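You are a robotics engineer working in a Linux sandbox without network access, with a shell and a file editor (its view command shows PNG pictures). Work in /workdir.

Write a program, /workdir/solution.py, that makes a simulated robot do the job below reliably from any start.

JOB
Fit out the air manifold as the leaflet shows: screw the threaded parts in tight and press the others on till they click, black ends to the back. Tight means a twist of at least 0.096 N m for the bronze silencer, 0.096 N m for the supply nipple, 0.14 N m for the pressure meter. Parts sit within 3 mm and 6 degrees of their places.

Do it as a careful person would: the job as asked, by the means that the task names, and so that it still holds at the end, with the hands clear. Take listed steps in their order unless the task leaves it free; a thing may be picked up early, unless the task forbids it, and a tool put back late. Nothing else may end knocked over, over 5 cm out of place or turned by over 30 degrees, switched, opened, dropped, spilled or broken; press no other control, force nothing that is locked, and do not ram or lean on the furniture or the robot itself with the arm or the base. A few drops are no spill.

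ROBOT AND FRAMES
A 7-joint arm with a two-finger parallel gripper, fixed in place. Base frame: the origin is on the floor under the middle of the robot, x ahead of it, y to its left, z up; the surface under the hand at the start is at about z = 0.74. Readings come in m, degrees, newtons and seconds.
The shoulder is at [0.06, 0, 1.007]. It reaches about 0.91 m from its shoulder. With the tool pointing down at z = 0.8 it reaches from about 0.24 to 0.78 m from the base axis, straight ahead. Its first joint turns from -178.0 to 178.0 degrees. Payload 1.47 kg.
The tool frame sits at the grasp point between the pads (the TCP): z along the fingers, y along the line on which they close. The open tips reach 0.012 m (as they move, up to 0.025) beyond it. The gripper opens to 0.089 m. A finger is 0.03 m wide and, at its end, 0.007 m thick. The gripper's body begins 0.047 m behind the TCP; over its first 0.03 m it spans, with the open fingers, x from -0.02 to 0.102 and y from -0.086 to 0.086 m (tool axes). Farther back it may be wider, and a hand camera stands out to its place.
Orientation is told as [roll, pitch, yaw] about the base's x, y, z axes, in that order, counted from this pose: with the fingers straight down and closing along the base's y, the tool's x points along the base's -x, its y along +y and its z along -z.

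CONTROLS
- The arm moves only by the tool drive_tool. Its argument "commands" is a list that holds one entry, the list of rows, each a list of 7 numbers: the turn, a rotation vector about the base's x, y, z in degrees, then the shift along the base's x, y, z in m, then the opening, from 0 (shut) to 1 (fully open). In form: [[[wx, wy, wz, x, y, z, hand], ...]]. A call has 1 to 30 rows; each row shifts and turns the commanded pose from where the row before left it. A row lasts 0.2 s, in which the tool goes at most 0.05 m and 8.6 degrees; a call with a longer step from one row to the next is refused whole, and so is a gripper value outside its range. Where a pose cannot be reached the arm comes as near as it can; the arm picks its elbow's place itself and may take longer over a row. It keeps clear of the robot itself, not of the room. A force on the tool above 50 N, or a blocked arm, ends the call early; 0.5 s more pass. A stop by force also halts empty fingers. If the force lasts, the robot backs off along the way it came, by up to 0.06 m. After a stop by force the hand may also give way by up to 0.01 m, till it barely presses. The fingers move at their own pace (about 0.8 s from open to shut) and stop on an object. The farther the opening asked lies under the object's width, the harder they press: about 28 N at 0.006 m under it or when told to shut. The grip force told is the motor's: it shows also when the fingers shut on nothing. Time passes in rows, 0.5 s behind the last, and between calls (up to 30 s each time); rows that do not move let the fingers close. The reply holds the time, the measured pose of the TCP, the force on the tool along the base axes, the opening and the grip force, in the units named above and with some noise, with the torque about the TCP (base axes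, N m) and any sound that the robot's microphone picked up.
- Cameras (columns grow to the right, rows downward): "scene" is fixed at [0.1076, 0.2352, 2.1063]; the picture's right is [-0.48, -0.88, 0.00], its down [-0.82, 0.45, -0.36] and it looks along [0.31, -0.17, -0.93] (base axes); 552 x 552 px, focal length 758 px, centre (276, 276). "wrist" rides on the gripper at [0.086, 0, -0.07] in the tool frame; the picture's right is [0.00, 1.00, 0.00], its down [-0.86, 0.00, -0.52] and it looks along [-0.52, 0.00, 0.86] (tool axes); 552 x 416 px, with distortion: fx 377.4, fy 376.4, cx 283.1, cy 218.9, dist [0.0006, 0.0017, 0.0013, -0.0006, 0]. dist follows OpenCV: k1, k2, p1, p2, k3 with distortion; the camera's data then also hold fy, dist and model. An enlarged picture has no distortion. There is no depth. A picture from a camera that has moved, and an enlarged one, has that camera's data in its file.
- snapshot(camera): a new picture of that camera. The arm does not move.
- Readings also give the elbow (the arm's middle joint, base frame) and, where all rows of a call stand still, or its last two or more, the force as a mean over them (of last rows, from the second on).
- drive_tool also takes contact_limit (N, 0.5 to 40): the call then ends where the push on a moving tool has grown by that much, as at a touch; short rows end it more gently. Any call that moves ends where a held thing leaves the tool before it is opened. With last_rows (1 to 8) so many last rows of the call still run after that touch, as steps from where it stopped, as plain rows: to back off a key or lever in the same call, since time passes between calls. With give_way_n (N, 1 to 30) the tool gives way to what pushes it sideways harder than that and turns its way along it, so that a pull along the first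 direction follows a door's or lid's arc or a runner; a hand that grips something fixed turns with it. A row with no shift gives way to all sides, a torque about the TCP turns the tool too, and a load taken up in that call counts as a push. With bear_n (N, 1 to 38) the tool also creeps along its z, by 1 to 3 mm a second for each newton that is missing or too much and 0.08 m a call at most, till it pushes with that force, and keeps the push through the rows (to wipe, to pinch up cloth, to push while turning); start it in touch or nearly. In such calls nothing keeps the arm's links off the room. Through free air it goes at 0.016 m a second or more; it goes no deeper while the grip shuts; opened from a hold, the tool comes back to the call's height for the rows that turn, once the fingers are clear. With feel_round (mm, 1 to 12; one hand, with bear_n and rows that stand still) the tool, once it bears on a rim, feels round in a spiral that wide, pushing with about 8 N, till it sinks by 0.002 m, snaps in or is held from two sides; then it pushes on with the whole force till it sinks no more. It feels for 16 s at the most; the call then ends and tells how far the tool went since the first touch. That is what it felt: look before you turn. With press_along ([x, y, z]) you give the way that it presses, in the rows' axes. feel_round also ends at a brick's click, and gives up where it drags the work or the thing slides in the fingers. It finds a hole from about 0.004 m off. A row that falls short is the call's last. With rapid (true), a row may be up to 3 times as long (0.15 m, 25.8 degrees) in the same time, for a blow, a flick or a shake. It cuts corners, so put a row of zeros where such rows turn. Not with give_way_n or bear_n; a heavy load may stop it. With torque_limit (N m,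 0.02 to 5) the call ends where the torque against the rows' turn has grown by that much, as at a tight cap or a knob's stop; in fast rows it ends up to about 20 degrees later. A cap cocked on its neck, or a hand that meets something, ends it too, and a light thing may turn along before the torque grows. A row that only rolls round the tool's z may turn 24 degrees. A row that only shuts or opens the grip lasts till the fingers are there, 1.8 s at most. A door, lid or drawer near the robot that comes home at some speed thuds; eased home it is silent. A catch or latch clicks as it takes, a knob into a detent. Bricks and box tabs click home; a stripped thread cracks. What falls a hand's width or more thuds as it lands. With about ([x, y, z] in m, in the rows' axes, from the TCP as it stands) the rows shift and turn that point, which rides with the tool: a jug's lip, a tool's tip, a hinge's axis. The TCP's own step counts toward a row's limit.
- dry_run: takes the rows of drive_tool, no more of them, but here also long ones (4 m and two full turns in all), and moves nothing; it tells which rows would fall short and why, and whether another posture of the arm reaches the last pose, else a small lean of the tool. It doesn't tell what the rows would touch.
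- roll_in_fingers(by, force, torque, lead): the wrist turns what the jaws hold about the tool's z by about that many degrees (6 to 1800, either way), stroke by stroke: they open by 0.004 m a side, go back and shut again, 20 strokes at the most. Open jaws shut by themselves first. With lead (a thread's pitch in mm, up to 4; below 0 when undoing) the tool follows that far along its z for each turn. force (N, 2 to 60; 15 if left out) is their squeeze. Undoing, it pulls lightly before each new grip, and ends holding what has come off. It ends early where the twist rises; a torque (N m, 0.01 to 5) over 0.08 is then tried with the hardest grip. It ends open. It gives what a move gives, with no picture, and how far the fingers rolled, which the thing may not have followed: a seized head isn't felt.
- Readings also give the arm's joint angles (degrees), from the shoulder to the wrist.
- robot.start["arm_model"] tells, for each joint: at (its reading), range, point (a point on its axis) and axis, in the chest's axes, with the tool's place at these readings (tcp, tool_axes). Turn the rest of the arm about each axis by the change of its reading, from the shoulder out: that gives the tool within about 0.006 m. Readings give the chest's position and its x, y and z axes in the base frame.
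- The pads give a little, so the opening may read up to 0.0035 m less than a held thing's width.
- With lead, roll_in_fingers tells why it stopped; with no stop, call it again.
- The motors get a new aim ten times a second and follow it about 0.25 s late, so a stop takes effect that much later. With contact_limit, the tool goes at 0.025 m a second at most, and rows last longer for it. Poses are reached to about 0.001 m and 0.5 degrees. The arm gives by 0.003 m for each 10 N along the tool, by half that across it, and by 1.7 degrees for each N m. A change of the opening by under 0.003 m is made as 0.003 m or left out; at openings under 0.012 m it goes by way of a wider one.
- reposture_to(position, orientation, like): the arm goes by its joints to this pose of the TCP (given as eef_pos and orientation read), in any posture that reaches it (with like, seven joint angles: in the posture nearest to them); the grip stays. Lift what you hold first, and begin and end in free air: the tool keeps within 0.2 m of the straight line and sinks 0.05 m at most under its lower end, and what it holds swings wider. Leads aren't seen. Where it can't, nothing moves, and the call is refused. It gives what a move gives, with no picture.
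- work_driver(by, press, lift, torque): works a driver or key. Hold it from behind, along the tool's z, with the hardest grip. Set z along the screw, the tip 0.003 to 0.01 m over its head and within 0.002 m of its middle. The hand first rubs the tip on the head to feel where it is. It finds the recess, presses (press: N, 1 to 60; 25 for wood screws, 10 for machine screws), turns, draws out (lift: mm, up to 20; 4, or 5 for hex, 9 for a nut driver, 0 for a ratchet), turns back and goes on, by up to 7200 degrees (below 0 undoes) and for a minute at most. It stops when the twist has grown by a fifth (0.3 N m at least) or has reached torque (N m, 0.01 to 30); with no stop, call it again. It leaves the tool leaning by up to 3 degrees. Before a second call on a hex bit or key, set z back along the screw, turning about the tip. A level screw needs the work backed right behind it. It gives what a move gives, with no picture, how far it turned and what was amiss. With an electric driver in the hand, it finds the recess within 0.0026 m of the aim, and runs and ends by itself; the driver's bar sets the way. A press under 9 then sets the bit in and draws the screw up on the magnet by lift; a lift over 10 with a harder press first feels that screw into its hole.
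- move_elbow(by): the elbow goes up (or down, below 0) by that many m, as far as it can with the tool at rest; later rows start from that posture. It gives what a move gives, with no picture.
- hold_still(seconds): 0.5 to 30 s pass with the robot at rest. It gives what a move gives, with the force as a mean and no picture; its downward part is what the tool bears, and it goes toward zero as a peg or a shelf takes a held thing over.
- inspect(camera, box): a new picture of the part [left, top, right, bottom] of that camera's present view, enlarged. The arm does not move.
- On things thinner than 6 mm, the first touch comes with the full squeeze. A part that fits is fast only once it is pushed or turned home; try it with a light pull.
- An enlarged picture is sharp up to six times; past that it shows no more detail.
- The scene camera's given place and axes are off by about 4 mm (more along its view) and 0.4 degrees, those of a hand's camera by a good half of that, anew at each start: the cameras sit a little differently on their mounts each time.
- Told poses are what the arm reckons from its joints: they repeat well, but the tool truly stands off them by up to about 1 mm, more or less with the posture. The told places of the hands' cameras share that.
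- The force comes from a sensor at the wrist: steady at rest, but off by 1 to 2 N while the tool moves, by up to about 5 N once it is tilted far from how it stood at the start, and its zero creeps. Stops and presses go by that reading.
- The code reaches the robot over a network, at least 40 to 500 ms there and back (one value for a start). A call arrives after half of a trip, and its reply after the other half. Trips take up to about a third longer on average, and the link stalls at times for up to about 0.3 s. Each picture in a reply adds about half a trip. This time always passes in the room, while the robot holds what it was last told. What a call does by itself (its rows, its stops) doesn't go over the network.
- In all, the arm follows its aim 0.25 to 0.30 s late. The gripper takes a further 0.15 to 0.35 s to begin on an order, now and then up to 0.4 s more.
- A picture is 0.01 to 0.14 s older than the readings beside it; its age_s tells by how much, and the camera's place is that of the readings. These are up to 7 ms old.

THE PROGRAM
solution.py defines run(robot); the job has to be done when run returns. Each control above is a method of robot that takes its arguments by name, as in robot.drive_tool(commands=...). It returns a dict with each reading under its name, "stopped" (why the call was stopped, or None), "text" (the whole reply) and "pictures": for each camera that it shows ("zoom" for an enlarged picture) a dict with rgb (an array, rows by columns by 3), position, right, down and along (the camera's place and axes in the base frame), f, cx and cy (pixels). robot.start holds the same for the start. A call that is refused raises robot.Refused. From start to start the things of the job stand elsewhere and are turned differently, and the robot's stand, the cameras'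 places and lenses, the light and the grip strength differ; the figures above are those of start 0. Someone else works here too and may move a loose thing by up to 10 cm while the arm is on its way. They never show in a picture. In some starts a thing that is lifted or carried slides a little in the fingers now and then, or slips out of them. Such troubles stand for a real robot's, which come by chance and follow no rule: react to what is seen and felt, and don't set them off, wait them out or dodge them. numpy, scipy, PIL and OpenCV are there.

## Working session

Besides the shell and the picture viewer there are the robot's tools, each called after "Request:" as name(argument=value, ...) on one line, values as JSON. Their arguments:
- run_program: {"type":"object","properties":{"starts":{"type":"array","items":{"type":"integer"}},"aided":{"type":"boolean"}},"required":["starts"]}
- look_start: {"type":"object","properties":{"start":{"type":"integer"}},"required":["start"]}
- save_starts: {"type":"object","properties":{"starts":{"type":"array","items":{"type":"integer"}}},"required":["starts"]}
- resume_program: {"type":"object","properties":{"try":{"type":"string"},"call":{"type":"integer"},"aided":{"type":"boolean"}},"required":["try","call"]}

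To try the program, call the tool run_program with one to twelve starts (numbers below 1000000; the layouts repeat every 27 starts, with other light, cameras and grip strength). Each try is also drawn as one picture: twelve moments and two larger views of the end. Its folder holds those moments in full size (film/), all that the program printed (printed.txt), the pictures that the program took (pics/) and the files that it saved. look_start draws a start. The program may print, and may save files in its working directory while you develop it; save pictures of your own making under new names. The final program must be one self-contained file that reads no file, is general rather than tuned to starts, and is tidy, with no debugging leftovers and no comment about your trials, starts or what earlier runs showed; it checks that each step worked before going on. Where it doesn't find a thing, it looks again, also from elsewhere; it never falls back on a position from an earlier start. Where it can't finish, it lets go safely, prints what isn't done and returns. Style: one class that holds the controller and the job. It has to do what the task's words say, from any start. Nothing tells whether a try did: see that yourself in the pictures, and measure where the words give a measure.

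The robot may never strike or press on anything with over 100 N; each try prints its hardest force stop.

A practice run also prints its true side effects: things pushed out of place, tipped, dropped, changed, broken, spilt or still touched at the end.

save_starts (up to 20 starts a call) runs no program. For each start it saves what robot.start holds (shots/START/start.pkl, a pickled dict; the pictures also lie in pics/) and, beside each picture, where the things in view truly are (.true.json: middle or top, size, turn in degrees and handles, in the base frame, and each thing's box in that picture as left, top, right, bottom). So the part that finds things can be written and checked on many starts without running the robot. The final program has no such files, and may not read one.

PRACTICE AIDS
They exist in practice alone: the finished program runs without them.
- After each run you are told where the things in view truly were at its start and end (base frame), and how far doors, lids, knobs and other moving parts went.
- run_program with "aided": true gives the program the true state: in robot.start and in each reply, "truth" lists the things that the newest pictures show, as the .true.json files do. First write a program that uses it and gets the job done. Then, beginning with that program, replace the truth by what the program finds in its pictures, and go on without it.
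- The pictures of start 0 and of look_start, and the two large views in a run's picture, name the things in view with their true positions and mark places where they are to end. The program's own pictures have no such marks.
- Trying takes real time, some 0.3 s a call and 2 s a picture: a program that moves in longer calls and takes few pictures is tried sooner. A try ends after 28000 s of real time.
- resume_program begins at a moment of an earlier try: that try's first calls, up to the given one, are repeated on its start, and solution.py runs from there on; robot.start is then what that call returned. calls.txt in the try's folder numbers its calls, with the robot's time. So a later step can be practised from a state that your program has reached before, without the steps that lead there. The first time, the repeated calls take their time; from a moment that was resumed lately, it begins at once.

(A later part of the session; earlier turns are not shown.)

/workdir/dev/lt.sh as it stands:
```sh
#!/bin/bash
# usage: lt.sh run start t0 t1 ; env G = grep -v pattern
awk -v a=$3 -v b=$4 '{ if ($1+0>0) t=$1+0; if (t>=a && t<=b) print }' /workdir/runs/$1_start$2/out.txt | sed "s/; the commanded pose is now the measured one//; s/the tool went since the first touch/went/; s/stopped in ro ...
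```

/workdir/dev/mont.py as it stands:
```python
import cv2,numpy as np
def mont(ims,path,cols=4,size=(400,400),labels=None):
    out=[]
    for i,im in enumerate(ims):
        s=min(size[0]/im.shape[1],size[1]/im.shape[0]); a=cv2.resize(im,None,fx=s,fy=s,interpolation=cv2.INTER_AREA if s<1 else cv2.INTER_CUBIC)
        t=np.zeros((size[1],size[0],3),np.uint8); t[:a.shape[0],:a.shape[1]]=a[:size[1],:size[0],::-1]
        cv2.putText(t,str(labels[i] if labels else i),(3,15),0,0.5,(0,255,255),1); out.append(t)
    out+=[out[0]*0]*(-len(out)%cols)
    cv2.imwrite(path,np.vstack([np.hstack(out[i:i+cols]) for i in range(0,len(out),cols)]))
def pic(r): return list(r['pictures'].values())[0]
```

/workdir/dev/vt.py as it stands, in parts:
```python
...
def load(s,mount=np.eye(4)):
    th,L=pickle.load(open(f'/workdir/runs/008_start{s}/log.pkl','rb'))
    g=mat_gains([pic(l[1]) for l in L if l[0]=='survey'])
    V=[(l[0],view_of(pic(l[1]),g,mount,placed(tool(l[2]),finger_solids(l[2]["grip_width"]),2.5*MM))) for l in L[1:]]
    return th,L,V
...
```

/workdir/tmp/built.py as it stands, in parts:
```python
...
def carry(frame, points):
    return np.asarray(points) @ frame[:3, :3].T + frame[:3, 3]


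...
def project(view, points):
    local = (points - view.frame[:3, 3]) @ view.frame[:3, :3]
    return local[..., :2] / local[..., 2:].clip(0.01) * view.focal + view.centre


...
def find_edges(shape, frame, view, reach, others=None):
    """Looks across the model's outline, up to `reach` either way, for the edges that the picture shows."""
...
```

```bash
cd /workdir; python3 - <<'E'
import json,glob
nom={'solenoid':.752,'blanking':.749,'fitting':.748,'stopper':.748,'silencer':.749,'nipple':.7495,'meter':.759,'cap':.752}
for d in sorted(glob.glob('shots/*'),key=lambda d:int(d.split('/')[-1])):
    f=glob.glob(d+'/pics/*scene.true.json')
    if not f: continue
    t=json.load(open(f[0])); t=t if isinstance(t,list) else t.get('things',t)
    out=[]; n=0
    for x in t:
        for k,z in nom.items():
            if k in x['name'] and 'middle' in x:
                n+=1
                if abs(x['middle'][2]-z)>.0012: out.append((k,x['middle']))
    if out or n<13: print(d.split('/')[-1],n,out,end=' | ')
E
echo; G='down|site|grip|missing' W=150 dev/lt.sh 017 18 1560 1790 | head -60
```

```text
0 0 [] | 1 0 [] | 2 0 [] | 3 0 [] | 4 0 [] | 5 0 [] | 6 0 [] | 7 0 [] | 8 0 [] | 9 0 [] | 10 0 [] | 11 0 [] | 12 0 [] | 13 0 [] | 14 0 [] | 15 0 [] | 16 0 [] | 17 0 [] | 18 0 [] | 19 0 [] | 20 0 [] | 21 0 [] | 22 0 [] | 23 0 [] | 24 0 [] | 25 0 [] | 26 0 [] | 
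 1560.4 >> ['heard: thud'] F [0.5,0.2,0.3] w 0.05 z 0.95
 1564.8 new blank [504.92,221.29,793.94] 2.19
 1572.8 study blank shares 0.4 0.4 tilt 90.08 at [512.92,222.35,787.96] low -0.68
 1579.0 new blank [543.59,248.99,787.87] 1.31
 1587.5 study blank shares 0.44 0.44 tilt 175.21 at [549.14,267.12,785.27] low -0.97
 1587.5 plan blank lay ROUGH w 25.47 theta 175.21 lean 0.0 costs 1.94 21.8 early 0.0
 1596.3 hover share 0.32 shift [3.99,-0.32,0.0] [0.1,-0.0,0.03]
blank: the blank is not where it was
 1607.8 study blank shares 0.2 0.25 tilt 87.38 at [543.07,256.97,807.3] low -0.71
 1614.4 new blank [603.44,93.65,807.82] 3.33
 1622.8 study blank shares 0.46 0.47 tilt 97.23 at [611.77,117.8,788.33] low -1.04
 1622.8 plan blank lay w 18.0 theta 90.0 lean 7.23 costs 3.35 4.34 early 0.0
 1628.2 hover share 0.39 shift [-3.21,-0.81,-0.02] [0.01,0.04,-0.1]
blank: the blank is not where it was
 1632.2 gone blank 0.03 -67.56
 1634.9 new blank [541.3,150.36,807.22] 1.34
 1643.6 study blank shares 0.18 0.48 tilt 92.44 at [524.44,175.22,807.32] low -1.62
 1643.6 plan blank lay w 18.0 theta 90.0 lean 25.11 costs 5.07 5.1 early 0.0
blank: no free way for the arm
 1650.9 gone blank 0.21 -48.64
 1654.1 new blank [545.12,248.24,787.83] 1.25
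 1661.0 study blank shares 0.28 0.35 tilt 90.26 at [543.42,229.11,807.51] low 0.05
 1672.1 new blank [553.04,175.64,807.18] 2.58
 1680.9 study blank shares 0.23 0.43 tilt 78.49 at [559.95,193.71,782.51] low -8.85
 1680.9 plan blank lay ROUGH w 50.4 theta 78.49 lean 0.0 costs 2.89 2.98 early 0.0
 1691.2 hover share 0.59 shift [4.07,-0.27,-0.12] [0.5,-0.03,-0.08]
 1698.5 gone blank 0.11 -51.92
 1701.1 new blank [602.15,155.46,788.83] 3.26
 1711.3 study blank shares 0.34 0.45 tilt 101.78 at [612.21,152.95,787.71] low -6.28
 1711.3 plan blank lay w 62.0 theta 76.89 lean 26.12 costs 3.97 4.32 early 0.0
 1718.6 hover share 0.36 shift [-1.68,4.33,0.07] [-0.09,0.03,-5.28]
blank: the blank is not where it was
 1731.2 study blank shares 0.28 0.41 tilt 85.57 at [599.17,165.39,801.56] low -6.64
 1737.3 new blank [602.21,163.86,807.64] 2.64
 1744.2 study blank shares 0.26 0.35 tilt 88.65 at [607.41,207.68,783.19] low -9.56
 1754.6 new blank [587.23,72.8,807.2] 1.24
 1763.3 study blank shares 0.32 0.4 tilt 88.5 at [600.36,81.37,803.69] low -4.16
 1769.7 new blank [611.67,-13.84,788.14] 1.46
 1777.5 study blank shares 0.38 0.46 tilt 88.76 at [615.54,-15.86,792.5] low 2.65
 1777.5 plan blank lay w 62.0 theta 88.76 lean 2.51 costs 0.46 4.44 early 0.0
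 1786.6 hover share 0.28 shift [-3.64,-2.46,-0.0] [0.02,-0.0,0.99]
blank: the blank is not where it was
```

```bash
cd /workdir; G='down|site|missing' W=190 dev/lt.sh 017 18 1500 1561 | tail -14; echo; G='down|site|missing' W=150 dev/lt.sh 017 18 790 850; head -c 600 shots/3/pics/*scene.true.json
```

```text
 1504.3 aside stand [0.36,0.36,0.74]
 1511.0 bench True [-0.1,-0.02,-0.19] [0.4,0.3,0.8]
 1514.5 plan blank fit w 62.0 theta 0.0 lean 0.0 costs 3.04 0.23 early 0.0
 1518.4 hover share 1.0 shift [-0.83,0.2,-0.14] [-0.09,0.11,0.1]
 1523.8 grip 61.9 [0.4,0.7,1.2]
blank: no free way for the arm
 1530.7 aside stand [0.36,0.36,0.74]
 1536.4 bench True [0.29,0.55,9.36] [0.3,0.3,0.7]
 1539.5 plan blank fit w 62.0 theta 0.0 lean 0.0 costs 0.88 0.53 early 0.0
 1546.9 hover share 1.0 shift [-1.29,1.01,-0.16] [0.13,-0.21,0.27]
 1552.3 grip 61.9 [0.1,0.4,0.6]
blank: no free way for the arm
 1559.1 >> ['heard: thud','stopped: the held thing left the tool'] F [0.6,0.3,0.0] w 0.05 z 0.95
 1560.4 >> ['heard: thud'] F [0.5,0.2,0.3] w 0.05 z 0.95

 792.7 study red shares 0.92 0.92 tilt 89.45 at [666.02,168.97,752.56] low -0.02
 792.7 plan red lay w 62.0 theta 89.45 lean 0.06 costs 0.21 2.81 early 0.0
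 798.9 hover share 0.87 shift [-0.21,0.48,-0.35] [0.02,0.05,0.11]
 804.3 grip 61.9 [0.9,0.0,0.3]
 805.9 >> ['stopped in row 5: the held thing left the tool'] F [0.7,0.2,-0.1] w 0.05 z 0.8
red: the red slipped out of the fingers
 810.5 new red [688.15,160.56,752.44] 6.32
 817.7 study red shares 0.86 0.86 tilt 89.87 at [664.62,169.83,752.34] low -0.13
 817.7 plan red lay w 62.0 theta 77.87 lean 12.0 costs 1.23 2.66 early 0.0
 825.9 hover share 0.04 shift [3.32,0.65,0.02] [0.0,-0.01,0.83]
red: the red is not where it was
 831.1 gone red 0.02 -117.21
 831.1 new red [688.48,211.51,752.44] 7.07
 837.5 study red shares 0.85 0.85 tilt 89.76 at [665.74,221.54,752.84] low 0.25
 837.5 plan red lay w 50.0 theta 90.0 lean 0.24 costs 1.68 2.73 early 0.0
 844.4 hover share 0.95 shift [0.16,0.29,-0.1] [0.09,-0.02,0.08]
 849.8 grip 50.4 [1.0,0.9,1.4]
{"time_s": 0.0, "things": [{"name": "red solenoid valve", "centre": [0.497, 0.188, 0.752], "size": [0.024, 0.062, 0.05], "yaw": -8.0, "tilt": 90, "foot_top_z": [0.74, 0.764], "box": [226, 251, 260, 278]}, {"name": "green solenoid valve", "centre": [0.428, 0.334, 0.752], "size": [0.024, 0.062, 0.05], "yaw": -36.0, "tilt": 90, "foot_top_z": [0.74, 0.764]}, {"name": "blue solenoid valve", "centre": [0.478, 0.529, 0.752], "size": [0.024, 0.062, 0.05], "yaw": 52.0, "tilt": 90, "foot_top_z": [0.74, 0.764], "box": [62, 240, 97, 279]}, {"name": "blanking plate", "centre": [0.61, 0.327, 0.749], "size":
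```

```bash
cd /workdir; python3 - <<'E'
import re,glob,json
for d in sorted(glob.glob('runs/017_start*'),key=lambda d:int(d.split('start')[-1])):
    L=open(d+'/out.txt').read().split('\n'); tg=0; plan=''; out=[]; n=0; slid=0
    for i,l in enumerate(L):
        if ' plan ' in l: plan=' '.join(l.split()[2:6]) ; th=l.split('theta')[1].split()[0]
        if ' grip ' in l: tg=float(l.split()[0]); n+=1
        m=re.search(r'held shares ([\d.]+) ([\d.]+)',l)
        if m and float(m.group(2))>float(m.group(1))+.08: slid+=1
        if 'left the tool' in l: out.append(f"{plan} +{float(l.split()[0])-tg:.1f}s z{l.split()[-1]}")
    print(d.split('start')[-1],n,'slid',slid,out)
nom={'solenoid':.752,'blanking':.749,'fitting':.748,'stopper':.748,'silencer':.749,'nipple':.7495,'meter':.759,'cap':.752}
for d in sorted(glob.glob('shots/*'),key=lambda d:int(d.split('/')[-1])):
    out={}
    for f in glob.glob(d+'/pics/*.true.json'):
        for x in json.load(open(f))['things']:
            for k,z in nom.items():
                if k in x['name'] and abs(x['centre'][2]-z)>.0012: out[k]=(x['centre'],x['tilt'])
    if out: print(d.split('/')[-1],out,end=' | ')
import pickle,sys; sys.path.insert(0,'dev/src')
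w=pickle.load(open('dev/w2.pkl','rb')); print()
for k in list(w)[:4]:
    b=w[k]['bench'] if isinstance(w[k],dict) else w[k].bench
    print(k,b.reshape(-1,2).min(0),b.reshape(-1,2).max(0))
E
```

```text
0 59 slid 2 []
1 60 slid 1 []
2 61 slid 0 []
5 47 slid 3 ['green stand w 62.0 +2.0s z0.81', 'green fit w 62.0 +3.5s z0.96', 'blue fit w 62.0 +1.7s z0.81', 'blue fit w 62.0 +1.5s z0.81', 'fitting stand w 16.0 +3.7s z0.9']
9 62 slid 0 []
10 58 slid 1 []
18 44 slid 1 ['red lay w 62.0 +1.6s z0.8', 'green fit w 62.0 +1.7s z0.81', 'green fit w 62.0 +12.2s z0.81', 'green stand w 62.0 +1.7s z0.81', 'blank fit w 62.0 +6.8s z0.95', 'fitting stand w 16.0 +6.2s z0.84']
19 64 slid 3 ['silencer fit w 22.0 +2.0s z0.83', 'green fit w 62.0 +1.7s z0.81', 'green stand w 62.0 +1.5s z0.81', 'fitting lay w 16.0 +1.5s z0.81']
20 58 slid 5 []
21 62 slid 2 ['silencer stand w 16.0 +6.3s z0.87', 'nipple stand w 22.0 +10.9s z0.8', 'red stand w 62.0 +6.0s z0.84', 'green fit w 62.0 +4.3s z0.86', 'green fit w 62.0 +1.4s z0.81', 'blue lay w 62.0 +5.0s z0.84']
22 61 slid 0 ['red fit w 62.0 +4.7s z0.85', 'green stand w 62.0 +1.5s z0.81', 'green fit w 62.0 +2.4s z0.81']
25 60 slid 0 []
8 {'fitting': ([0.642, -0.245, 0.763], 0)} | 9 {'silencer': ([0.592, -0.235, 0.752], 77)} | 10 {'meter': ([0.642, -0.156, 0.755], 53)} | 20 {'fitting': ([0.692, -0.249, 0.763], 0)} | 25 {'fitting': ([0.541, -0.072, 0.753], 90)} | Traceback (most recent call last):
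  File "<stdin>", line 22, in <module>
AttributeError: 'tuple' object has no attribute 'bench'
```

```bash
cd /workdir; python3 - <<'E'
import re,glob,collections,numpy as np
S=collections.defaultdict(list); H=collections.defaultdict(list); HS=collections.defaultdict(list);B=collections.defaultdict(list);PR=collections.defaultdict(list)
for d in sorted(glob.glob('runs/017_start*')):
    st=None;hv=None
    for l in open(d+'/out.txt'):
        w=l.split()
        if ' study ' in l: st=(w[2],max(float(w[4]),float(w[5])))
        if ' plan ' in l: kind=w[2]; pur=w[3]
        if 'hover share' in l: hv=float(w[3])
        if 'trying again' in l: st=None
        if ' grip ' in l:
            H[kind].append(hv)
            if st and st[0]==kind: S[kind].append(st[1])
            st=None
        if 'held shares' in l: HS[kind].append(max(float(w[3]),float(w[4])))
        if ' beside ' in l: B[kind,pur].append(float(w[3]))
        if ' proud ' in l: PR[kind].append((float(w[2]),float(w[5].strip(']'))))
for k in H: print(k,'study',np.sort(S[k])[:5],'hover',np.sort(H[k])[:6],'held',np.sort(HS[k])[:4],'proud',np.sort([p[0] for p in PR[k]])[:3],np.percentile([p[1] for p in PR[k]],[0,50,100]).round(1) if PR[k] else '')
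for k in B: print(k,len(B[k]),np.percentile(B[k],[0,10,50,90,100]).round(1),end='; ')
E
echo; G='down|site|missing|grip' W=130 dev/lt.sh 017 19 790 1010 | head -52
```

```text
meter study [0.64 0.68 0.73 0.76 0.8 ] hover [0.57 0.7  0.75 0.8  0.8  0.83] held [0.36 0.39 0.39 0.4 ] proud [0.84 0.88 0.88] [0.2 0.4 0.8]
silencer study [0.44 0.53 0.74 0.76 0.77] hover [0.43 0.45 0.93 0.94 0.94 0.95] held [0.6  0.67 0.72 0.75] proud [0.8  0.87 0.91] [-0.7  0.   0.7]
nipple study [0.43 0.46 0.52 0.54 0.55] hover [0.42 0.45 0.46 0.48 0.49 0.51] held [0.71 0.73 0.75 0.77] proud [0.66 0.66 0.69] [0.  0.8 1.9]
cap study [0.9  0.95 0.99 0.99 1.  ] hover [0.99 1.   1.   1.   1.   1.  ] held [0.57 0.71 0.81 0.81] proud [0.92 0.97 0.98] [-0.6  0.5  1.7]
red study [0.68 0.76 0.78 0.8  0.81] hover [0.77 0.81 0.81 0.85 0.86 0.86] held [0.76 0.76 0.77 0.77] proud [0.76 0.82 0.83] [-0.7 -0.2  0.2]
green study [0.64 0.67 0.68 0.68 0.7 ] hover [0.62 0.63 0.63 0.63 0.64 0.64] held [0.64] proud [0.87] [0.5 0.5 0.5]
blue study [0.71 0.73 0.75 0.77 0.84] hover [0.68 0.74 0.74 0.75 0.76 0.76] held [0.72 0.77 0.77 0.78] proud [0.82 0.83 0.85] [-0.5 -0.2 -0. ]
blank study [0.81 0.91 0.93 0.93 0.94] hover [0.9  0.91 0.91 0.92 0.92 0.92] held [0.98] proud [0.94] [0.2 0.2 0.2]
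fitting study [0.61 0.62 0.64 0.65 0.67] hover [0.69 0.71 0.73 0.73 0.74 0.74] held [0.75 0.78 0.79 0.81] proud [0.9  0.91 0.91] [-0.8 -0.2  0.2]
stopper study [0.91 0.98 0.98 0.99 0.99] hover [0.93 0.96 0.96 0.96 0.97 0.97] held [0.71 0.71 0.8  0.82] proud [0.9  0.95 0.95] [-0.9 -0.2  0.3]
('meter', 'fit') 12 [-0.3 -0.3  0.5  0.8  0.9]; ('silencer', 'stand') 26 [-0.2  0.   0.5  0.9 21.5]; ('silencer', 'fit') 24 [-0.6 -0.5 -0.1  0.3  0.5]; ('nipple', 'stand') 21 [-0.2 -0.   0.5  2.1 21.9]; ('nipple', 'fit') 11 [-0.3 -0.1  0.5  0.9  1.1]; ('cap', 'fit') 12 [-1.  -0.6  0.   0.5  2.2]; ('red', 'fit') 12 [-1.  -0.6  0.4  0.9  1.1]; ('blue', 'fit') 11 [-1.1 -1.1 -0.4  1.1  1.5]; ('fitting', 'stand') 34 [-0.5 -0.4  0.   0.4  0.8]; ('fitting', 'fit') 34 [-1.4 -1.1 -0.2  0.2  0.4]; ('stopper', 'stand') 12 [-0.2 -0.1  0.4  0.7  0.7]; ('stopper', 'fit') 12 [-0.8 -0.7 -0.3  0.2  0.4]; ('meter', 'stand') 11 [-7.  -6.5  0.  20.4 21.2]; ('green', 'fit') 1 [4.3 4.3 4.3 4.3 4.3]; ('blank', 'fit') 1 [-0.9 -0.9 -0.9 -0.9 -0.9]; 
 792.6 study nipple shares 0.68 0.69 tilt 90.33 at [659.42,-299.42,750.36] low -0.21
 792.6 plan nipple lay w 22.0 theta 90.33 lean 0.0 costs 0.18 5.36 early 0.0
 797.5 hover share 0.57 shift [0.12,-0.23,0.02] [0.01,0.0,0.18]
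 816.4 bench True [0.33,-0.42,0.04] [0.3,-0.1,0.1]
 828.6 study nipple shares 0.58 0.58 tilt 90.46 at [402.6,-439.68,750.52] low -0.05
 828.6 plan nipple stand w 22.0 theta 26.46 lean 64.0 costs 4.84 2.27 early 6.21
 841.9 hover share 0.56 shift [0.05,-0.39,-0.02] [0.01,0.05,-0.37]
 856.8 held shares 0.53 0.83 shift [-1.22,1.33,-2.14] turn [0.19,3.21,-0.12]
 860.6 beside True 0.55
 861.7 AGAIN 5.4 9.62
 865.4 held shares 0.89 0.88 shift [0.13,-0.42,-0.08] turn [-0.05,0.5,0.11]
 869.1 beside True 0.51
 870.2 AGAIN 5.03 9.27
 873.9 held shares 0.86 0.86 shift [-0.07,0.32,-0.28] turn [-0.07,0.68,0.24]
 877.7 beside True 0.38
 878.8 AGAIN 5.02 9.37
 882.4 held shares 0.85 0.85 shift [0.15,-0.24,-0.1] turn [0.08,0.62,0.12]
 886.2 beside True -0.07
 887.4 AGAIN 5.02 9.69
nipple: the nipple does not find its hole
 893.4 aside stand [0.59,-0.19,0.76]
 896.5 held shares 0.83 0.83 shift [-0.1,0.02,-0.09] turn [0.08,-0.03,0.16]
 900.3 beside True 0.16
 901.4 AGAIN 5.09 9.65
 905.1 held shares 0.83 0.83 shift [0.22,0.12,0.12] turn [0.01,0.23,0.17]
 909.0 beside True -0.02
 910.1 AGAIN 5.1 9.52
 913.7 held shares 0.83 0.83 shift [-0.36,0.21,-0.39] turn [0.16,-0.12,0.07]
 917.5 beside True 0.23
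 918.7 AGAIN 5.18 9.79
 922.3 held shares 0.83 0.83 shift [0.14,-0.22,0.07] turn [0.11,0.06,0.12]
 926.0 beside True -0.15
 927.2 AGAIN 5.2 9.84
 930.3 aside lay [0.4,-0.44,0.74]
 942.4 bench True [0.23,0.1,-2.16] [0.1,-0.1,-0.2]
 953.7 study nipple shares 0.68 0.61 tilt 90.31 at [401.02,-438.61,750.31] low -0.27
 953.7 plan nipple stand w 22.0 theta 26.31 lean 64.0 costs 7.5 2.21 early 6.14
 961.5 hover share 0.56 shift [-0.15,-0.21,-0.01] [-0.01,0.04,0.09]
 976.7 held shares 0.86 0.89 shift [-1.24,1.41,-1.38] turn [0.34,0.33,-0.12]
 980.5 beside True 0.18
 986.5 entry False [0.4,0.0,5.34] early 7.72 [0.1,-0.3,0.0]
 989.6 plan nipple fit w 22.0 theta 0.05 lean 0.06 costs 1.76 0.2 early 0.0
 995.7 hover share 0.53 shift [-0.38,0.09,-0.01] [-0.0,-0.07,-0.91]
 1007.1 held shares 0.83 0.84 shift [-0.05,1.41,-0.2] turn [-0.12,1.0,-0.19]
```

```bash
cd /workdir; cat dev/kv.py; for s in 0 1 2 5 9 10 18 19 21 22 25; do awk -v s=$s '/ plan /{k=$3} /study nipple/{print s, $1, "study", $5} /hover share/{if(k=="nipple") print s,$1,"hover",$4}' runs/017_start$s/out.txt; done | sort -k4 -n | head -12 | tr '\n' ';'
```

```text
# usage: kv.py cols size file-or-glob...
from vt import *
import glob
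def show(files,cols=4,size=380,out='/workdir/tmp/a.png',dots=True):
    ims=[];lab=[]
    for f in files:
        v,items,T=pickle.load(open(f,'rb')); v.rgb=np.float32(v.rgb)
        im=draw(v,[({**MODELS,'M':MANIFOLD,'H':HOLDER}[n],fr) for n,fr in items] if dots else [])
        h,w=im.shape[:2]; m=max(h,w); im=cv2.copyMakeBorder(im,0,m-h,0,m-w,0)
        ims.append(im); lab.append(f.split('start')[1].split('/')[0]+' '+f.split('/')[-1][:-4].lstrip('0'))
    mont(ims,out,cols,(size,size),lab)
if __name__=='__main__':
    show([f for g in sys.argv[3:] for f in sorted(glob.glob(g))],int(sys.argv[1]),abs(int(sys.argv[2])),dots=int(sys.argv[2])>0)
21 683.8 study 0.0;21 705.2 study 0.0;21 717.1 study 0.0;21 729.5 study 0.0;21 738.4 study 0.0;21 792.3 study 0.0;21 889.5 hover 0.0;21 868.6 study 0.01;21 833.9 study 0.08;21 854.2 study 0.09;21 813.7 study 0.12;21 823.5 study 0.12;
```

```bash
cd /workdir; G='down|site|missing|grip' W=130 dev/lt.sh 017 21 640 1080 | grep -v -E "AGAIN|held|beside" | head -42; for s in 0 1 2 5 9 10 18 19 22 25; do awk -v s=$s '/ plan /{k=$3} /study nipple/{print s, $1, "study", $5} /hover share/{if(k=="nipple") print s,$1,"hover",$4}' runs/017_start$s/out.txt; done | sort -k4 -n | head -12 | tr '\n' ';'
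```

```text
 647.2 hover share 0.48 shift [-0.0,1.8,0.0] [-0.02,-0.01,3.7]
nipple: the nipple slipped out of the fingers
 667.7 new nipple [563.64,-338.15,775.21] 1.95
 674.3 study nipple shares 0.24 0.27 tilt 179.68 at [572.93,-337.8,762.36] low -0.06
 677.7 new nipple [472.46,-431.73,749.94] 1.62
 683.8 study nipple shares 0.0 0.0 tilt 179.99 at [474.71,-431.69,762.4] low 0.01
 687.0 new nipple [547.95,-339.51,749.8] 1.75
 694.4 study nipple shares 0.17 0.11 tilt 177.9 at [553.49,-336.51,762.45] low -0.08
 697.7 new nipple [487.15,-403.16,749.92] 1.76
 705.2 study nipple shares 0.0 0.0 tilt 180.0 at [482.94,-435.39,762.38] low -0.01
 708.3 new nipple [396.92,-205.38,750.05] 1.98
 717.1 study nipple shares 0.0 0.0 tilt 180.0 at [426.31,-195.97,762.39] low -0.0
 719.7 new nipple [420.51,-24.85,775.1] 2.87
 729.5 study nipple shares 0.0 0.0 tilt 180.0 at [399.77,-26.61,762.39] low -0.0
 732.1 new nipple [480.39,59.25,750.05] 1.62
 738.4 study nipple shares 0.0 0.0 tilt 180.0 at [505.43,56.13,762.39] low -0.0
 746.5 new nipple [641.09,-309.56,793.21] 1.56
 755.1 study nipple shares 0.15 0.19 tilt 178.58 at [641.91,-290.8,780.63] low 0.08
 758.4 new nipple [632.94,-156.44,750.05] 1.18
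 765.0 study nipple shares 0.14 0.19 tilt 179.72 at [658.58,-170.13,762.23] low -0.18
 769.2 new nipple [675.9,-307.73,749.98] 1.74
 775.4 study nipple shares 0.26 0.25 tilt 90.0 at [663.39,-323.17,750.16] low 0.01
 781.3 new nipple [389.78,-2.02,775.25] 2.84
 792.3 study nipple shares 0.0 0.0 tilt 178.63 at [389.61,-2.27,762.4] low -0.09
 795.0 new nipple [489.5,-88.67,775.15] 1.62
 802.6 study nipple shares 0.15 0.21 tilt 179.61 at [506.25,-88.64,762.39] low -0.03
 805.9 new nipple [769.39,-106.11,750.22] 1.04
 813.7 study nipple shares 0.12 0.15 tilt 179.75 at [788.82,-98.81,762.33] low -0.08
 816.8 new nipple [704.86,-199.87,750.23] 1.14
 823.5 study nipple shares 0.12 0.25 tilt 169.18 at [675.95,-219.68,761.46] low -1.38
 827.5 new nipple [240.9,-303.27,749.98] 1.67
 833.9 study nipple shares 0.08 0.17 tilt 171.9 at [232.12,-290.99,764.57] low 1.78
 845.5 new nipple [627.78,32.11,811.24] 1.08
 854.2 study nipple shares 0.09 0.14 tilt 179.43 at [629.05,33.31,798.37] low -0.06
 856.9 new nipple [439.64,38.85,750.02] 2.5
 868.6 study nipple shares 0.01 0.01 tilt 179.91 at [437.42,55.18,762.36] low -0.03
 871.4 new nipple [529.63,147.65,749.78] 1.9
 879.3 study nipple shares 0.23 0.46 tilt 96.14 at [558.02,153.5,749.06] low -1.19
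 879.3 plan nipple lay ROUGH w 44.47 theta 96.14 lean 0.0 costs 4.74 6.56 early 0.0
 889.5 hover share 0.0 shift [0.0,0.0,0.0] [0.0,0.0,0.0]
nipple: the nipple is not where it was
 900.8 study nipple shares 0.46 0.46 tilt 179.43 at [562.12,146.15,762.47] low 0.04
10 600.3 hover 0.45;2 642.6 hover 0.46;9 679.1 study 0.46;10 639.9 hover 0.49;1 601.6 hover 0.51;9 721.0 hover 0.51;19 995.7 hover 0.53;1 668.4 hover 0.54;10 630.5 study 0.54;2 710.8 hover 0.55;9 645.9 study 0.55;0 562.3 hover 0.56;
```

```bash
cd /workdir/dev; f(){ ls ../runs/017_start$1/k/* | awk -F/ -v t=$2 -v k=$3 '{split($NF,a,"_"); if (a[1]+0>=t-0.2 && $NF~k) {print; exit}}'; }; python3 kv.py 4 330 $(f 21 647.2 hover) $(f 21 667.7 scan) $(f 21 705 study) $(f 21 708 scan) $(f 10 600.3 hover) $(f 2 642.6 hover) $(f 9 679.1 study) $(f 21 879.3 study)
```

```text
(no output)
```

View /workdir/tmp/a.png

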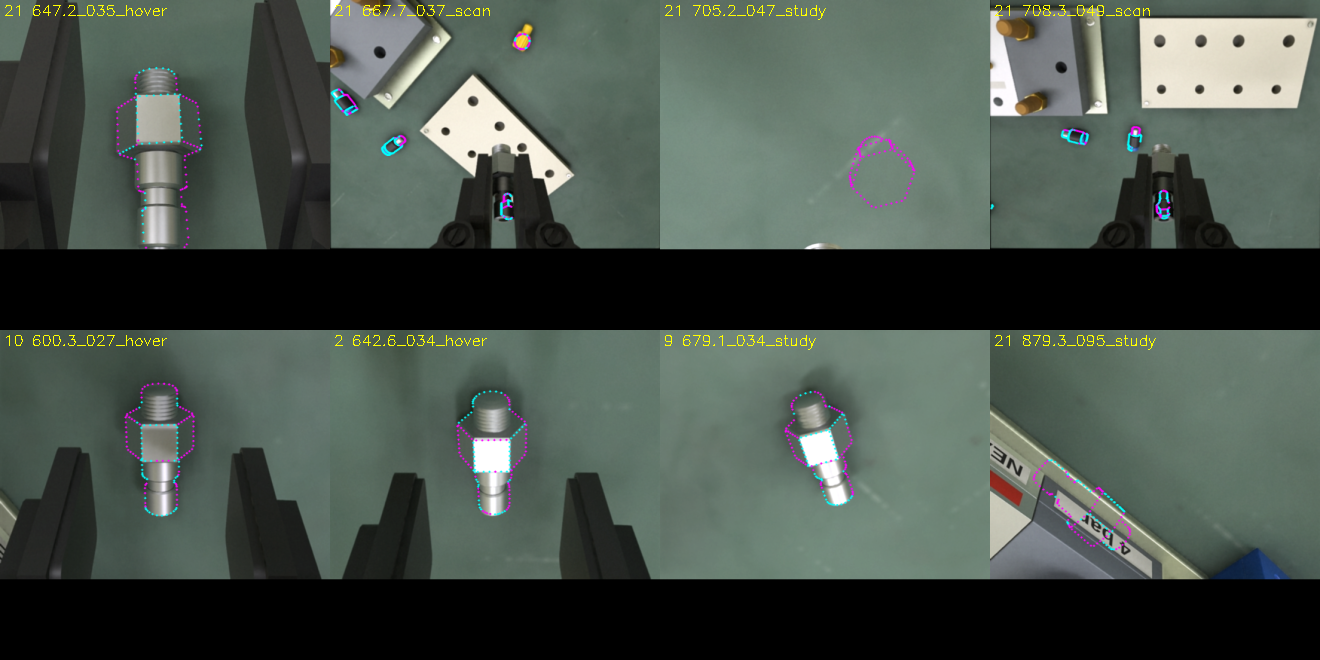

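```bash
cd /workdir; G='site|missing' W=170 dev/lt.sh 017 21 647 668; cd dev; f(){ ls ../runs/017_start$1/k/* | awk -F/ -v t=$2 -v k=$3 '{split($NF,a,"_"); if (a[1]+0>=t-0.2 && $NF~k) {print; exit}}'; }; cat vt.py | head -30; python3 - $(f 10 600.3 hover) $(f 2 642.6 hover) $(f 9 679.1 study) <<'E'
from vt import *
import sys
ims=[]
for f in sys.argv[1:]:
    v,items,T=pickle.load(open(f,'rb')); v.rgb=np.float32(v.rgb)
    sh=MODELS['nipple']; fr=items[0][1]
    p=project(v,carry(fr,sh.corners)); lo=(p.min(0)-12).astype(int); hi=(p.max(0)+12).astype(int)
    im=cv2.resize(np.uint8(v.rgb.clip(0,255)[lo[1]:hi[1],lo[0]:hi[0]]),None,fx=2.5,fy=2.5,interpolation=cv2.INTER_CUBIC).copy()
    e=find_edges(sh,fr,v,.8*MM)
    for q,m,o,out in zip(e.points,e.merit,e.offsets,e.out):
        a=((project(v,q)-lo+.5)*2.5).astype(int); b=((project(v,q+o*out)-lo+.5)*2.5).astype(int)
        cv2.circle(im,tuple(map(int,a)),1,(255,0,255) if m<.3 else (0,255,255),-1)
    ims.append(im)
mont(ims,'/workdir/tmp/a.png',3,(400,600))
E
```

```text
 647.2 hover share 0.48 shift [-0.0,1.8,0.0] [-0.02,-0.01,3.7]
 650.8 down [-0.1,0.29,0.56] False [-0.5,-1.3,-0.1]
 652.1 grip 21.8 [-0.1,-1.4,0.2]
 661.3 held shares 0.65 0.82 shift [-0.4,-1.86,0.24] turn [-2.16,-0.89,1.25]
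 663.0 >> ['stopped in row 2: the held thing left the tool'] F [0.4,0.0,1.3] w 0.01 z 0.8
nipple: the nipple slipped out of the fingers
 667.7 new nipple [563.64,-338.15,775.21] 1.95
import sys; sys.path.insert(0,'/workdir/dev/src')
from d_plan import *
import pickle,time
from mont import mont,pic
S=(1,3,5,8,9,10,11,14,17,23,24,26)
NAMES={'pressure meter':'meter','bronze silencer':'silencer','supply nipple':'nipple','regulator cap':'cap','red solenoid valve':'red','green solenoid valve':'green','blue solenoid valve':'blue','blanking plate':'blank','hose fitting':'fitting','port stopper':'stopper'}
def tool(r): return pose(r['eef_pos'],Rotation.from_euler('xyz',r['orientation'],degrees=True).as_matrix()@FINGERS_DOWN)
def load(s,mount=np.eye(4)):
    th,L=pickle.load(open(f'/workdir/runs/008_start{s}/log.pkl','rb'))
    g=mat_gains([pic(l[1]) for l in L if l[0]=='survey'])
    V=[(l[0],view_of(pic(l[1]),g,mount,placed(tool(l[2]),finger_solids(l[2]["grip_width"]),2.5*MM))) for l in L[1:]]
    return th,L,V
def draw(view,items,zoom=1,reach=1,crop=None,others=None):
    im=(view.rgb*1.3).clip(0,255).astype(np.uint8)
    im=cv2.resize(im,None,fx=zoom,fy=zoom,interpolation=cv2.INTER_CUBIC)
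    for shape,frame in items:
        e=find_edges(shape,frame,view,reach*MM,others)
        if not e: continue
        for u,m,o,p in zip((project(view,e.points)+.5)*zoom-.5,e.merit,e.offsets,e.pitch):
            cv2.circle(im,(int(u[0]*16),int(u[1]*16)),20,(0,255,255) if m>0.3 and abs(o)<2*max(p,.25*MM) else (255,0,255),-1,cv2.LINE_AA,4)
    if crop is not None:
        shape,frame=items[0]; u=(project(view,carry(frame,shape.corners))+.5)*zoom
        c=(u.min(0)+u.max(0))/2; h=np.ptp(u,axis=0).max()*crop/2
        im=cv2.getRectSubPix(im,(int(2*h),int(2*h)),tuple(map(float,c)))
    return im
```

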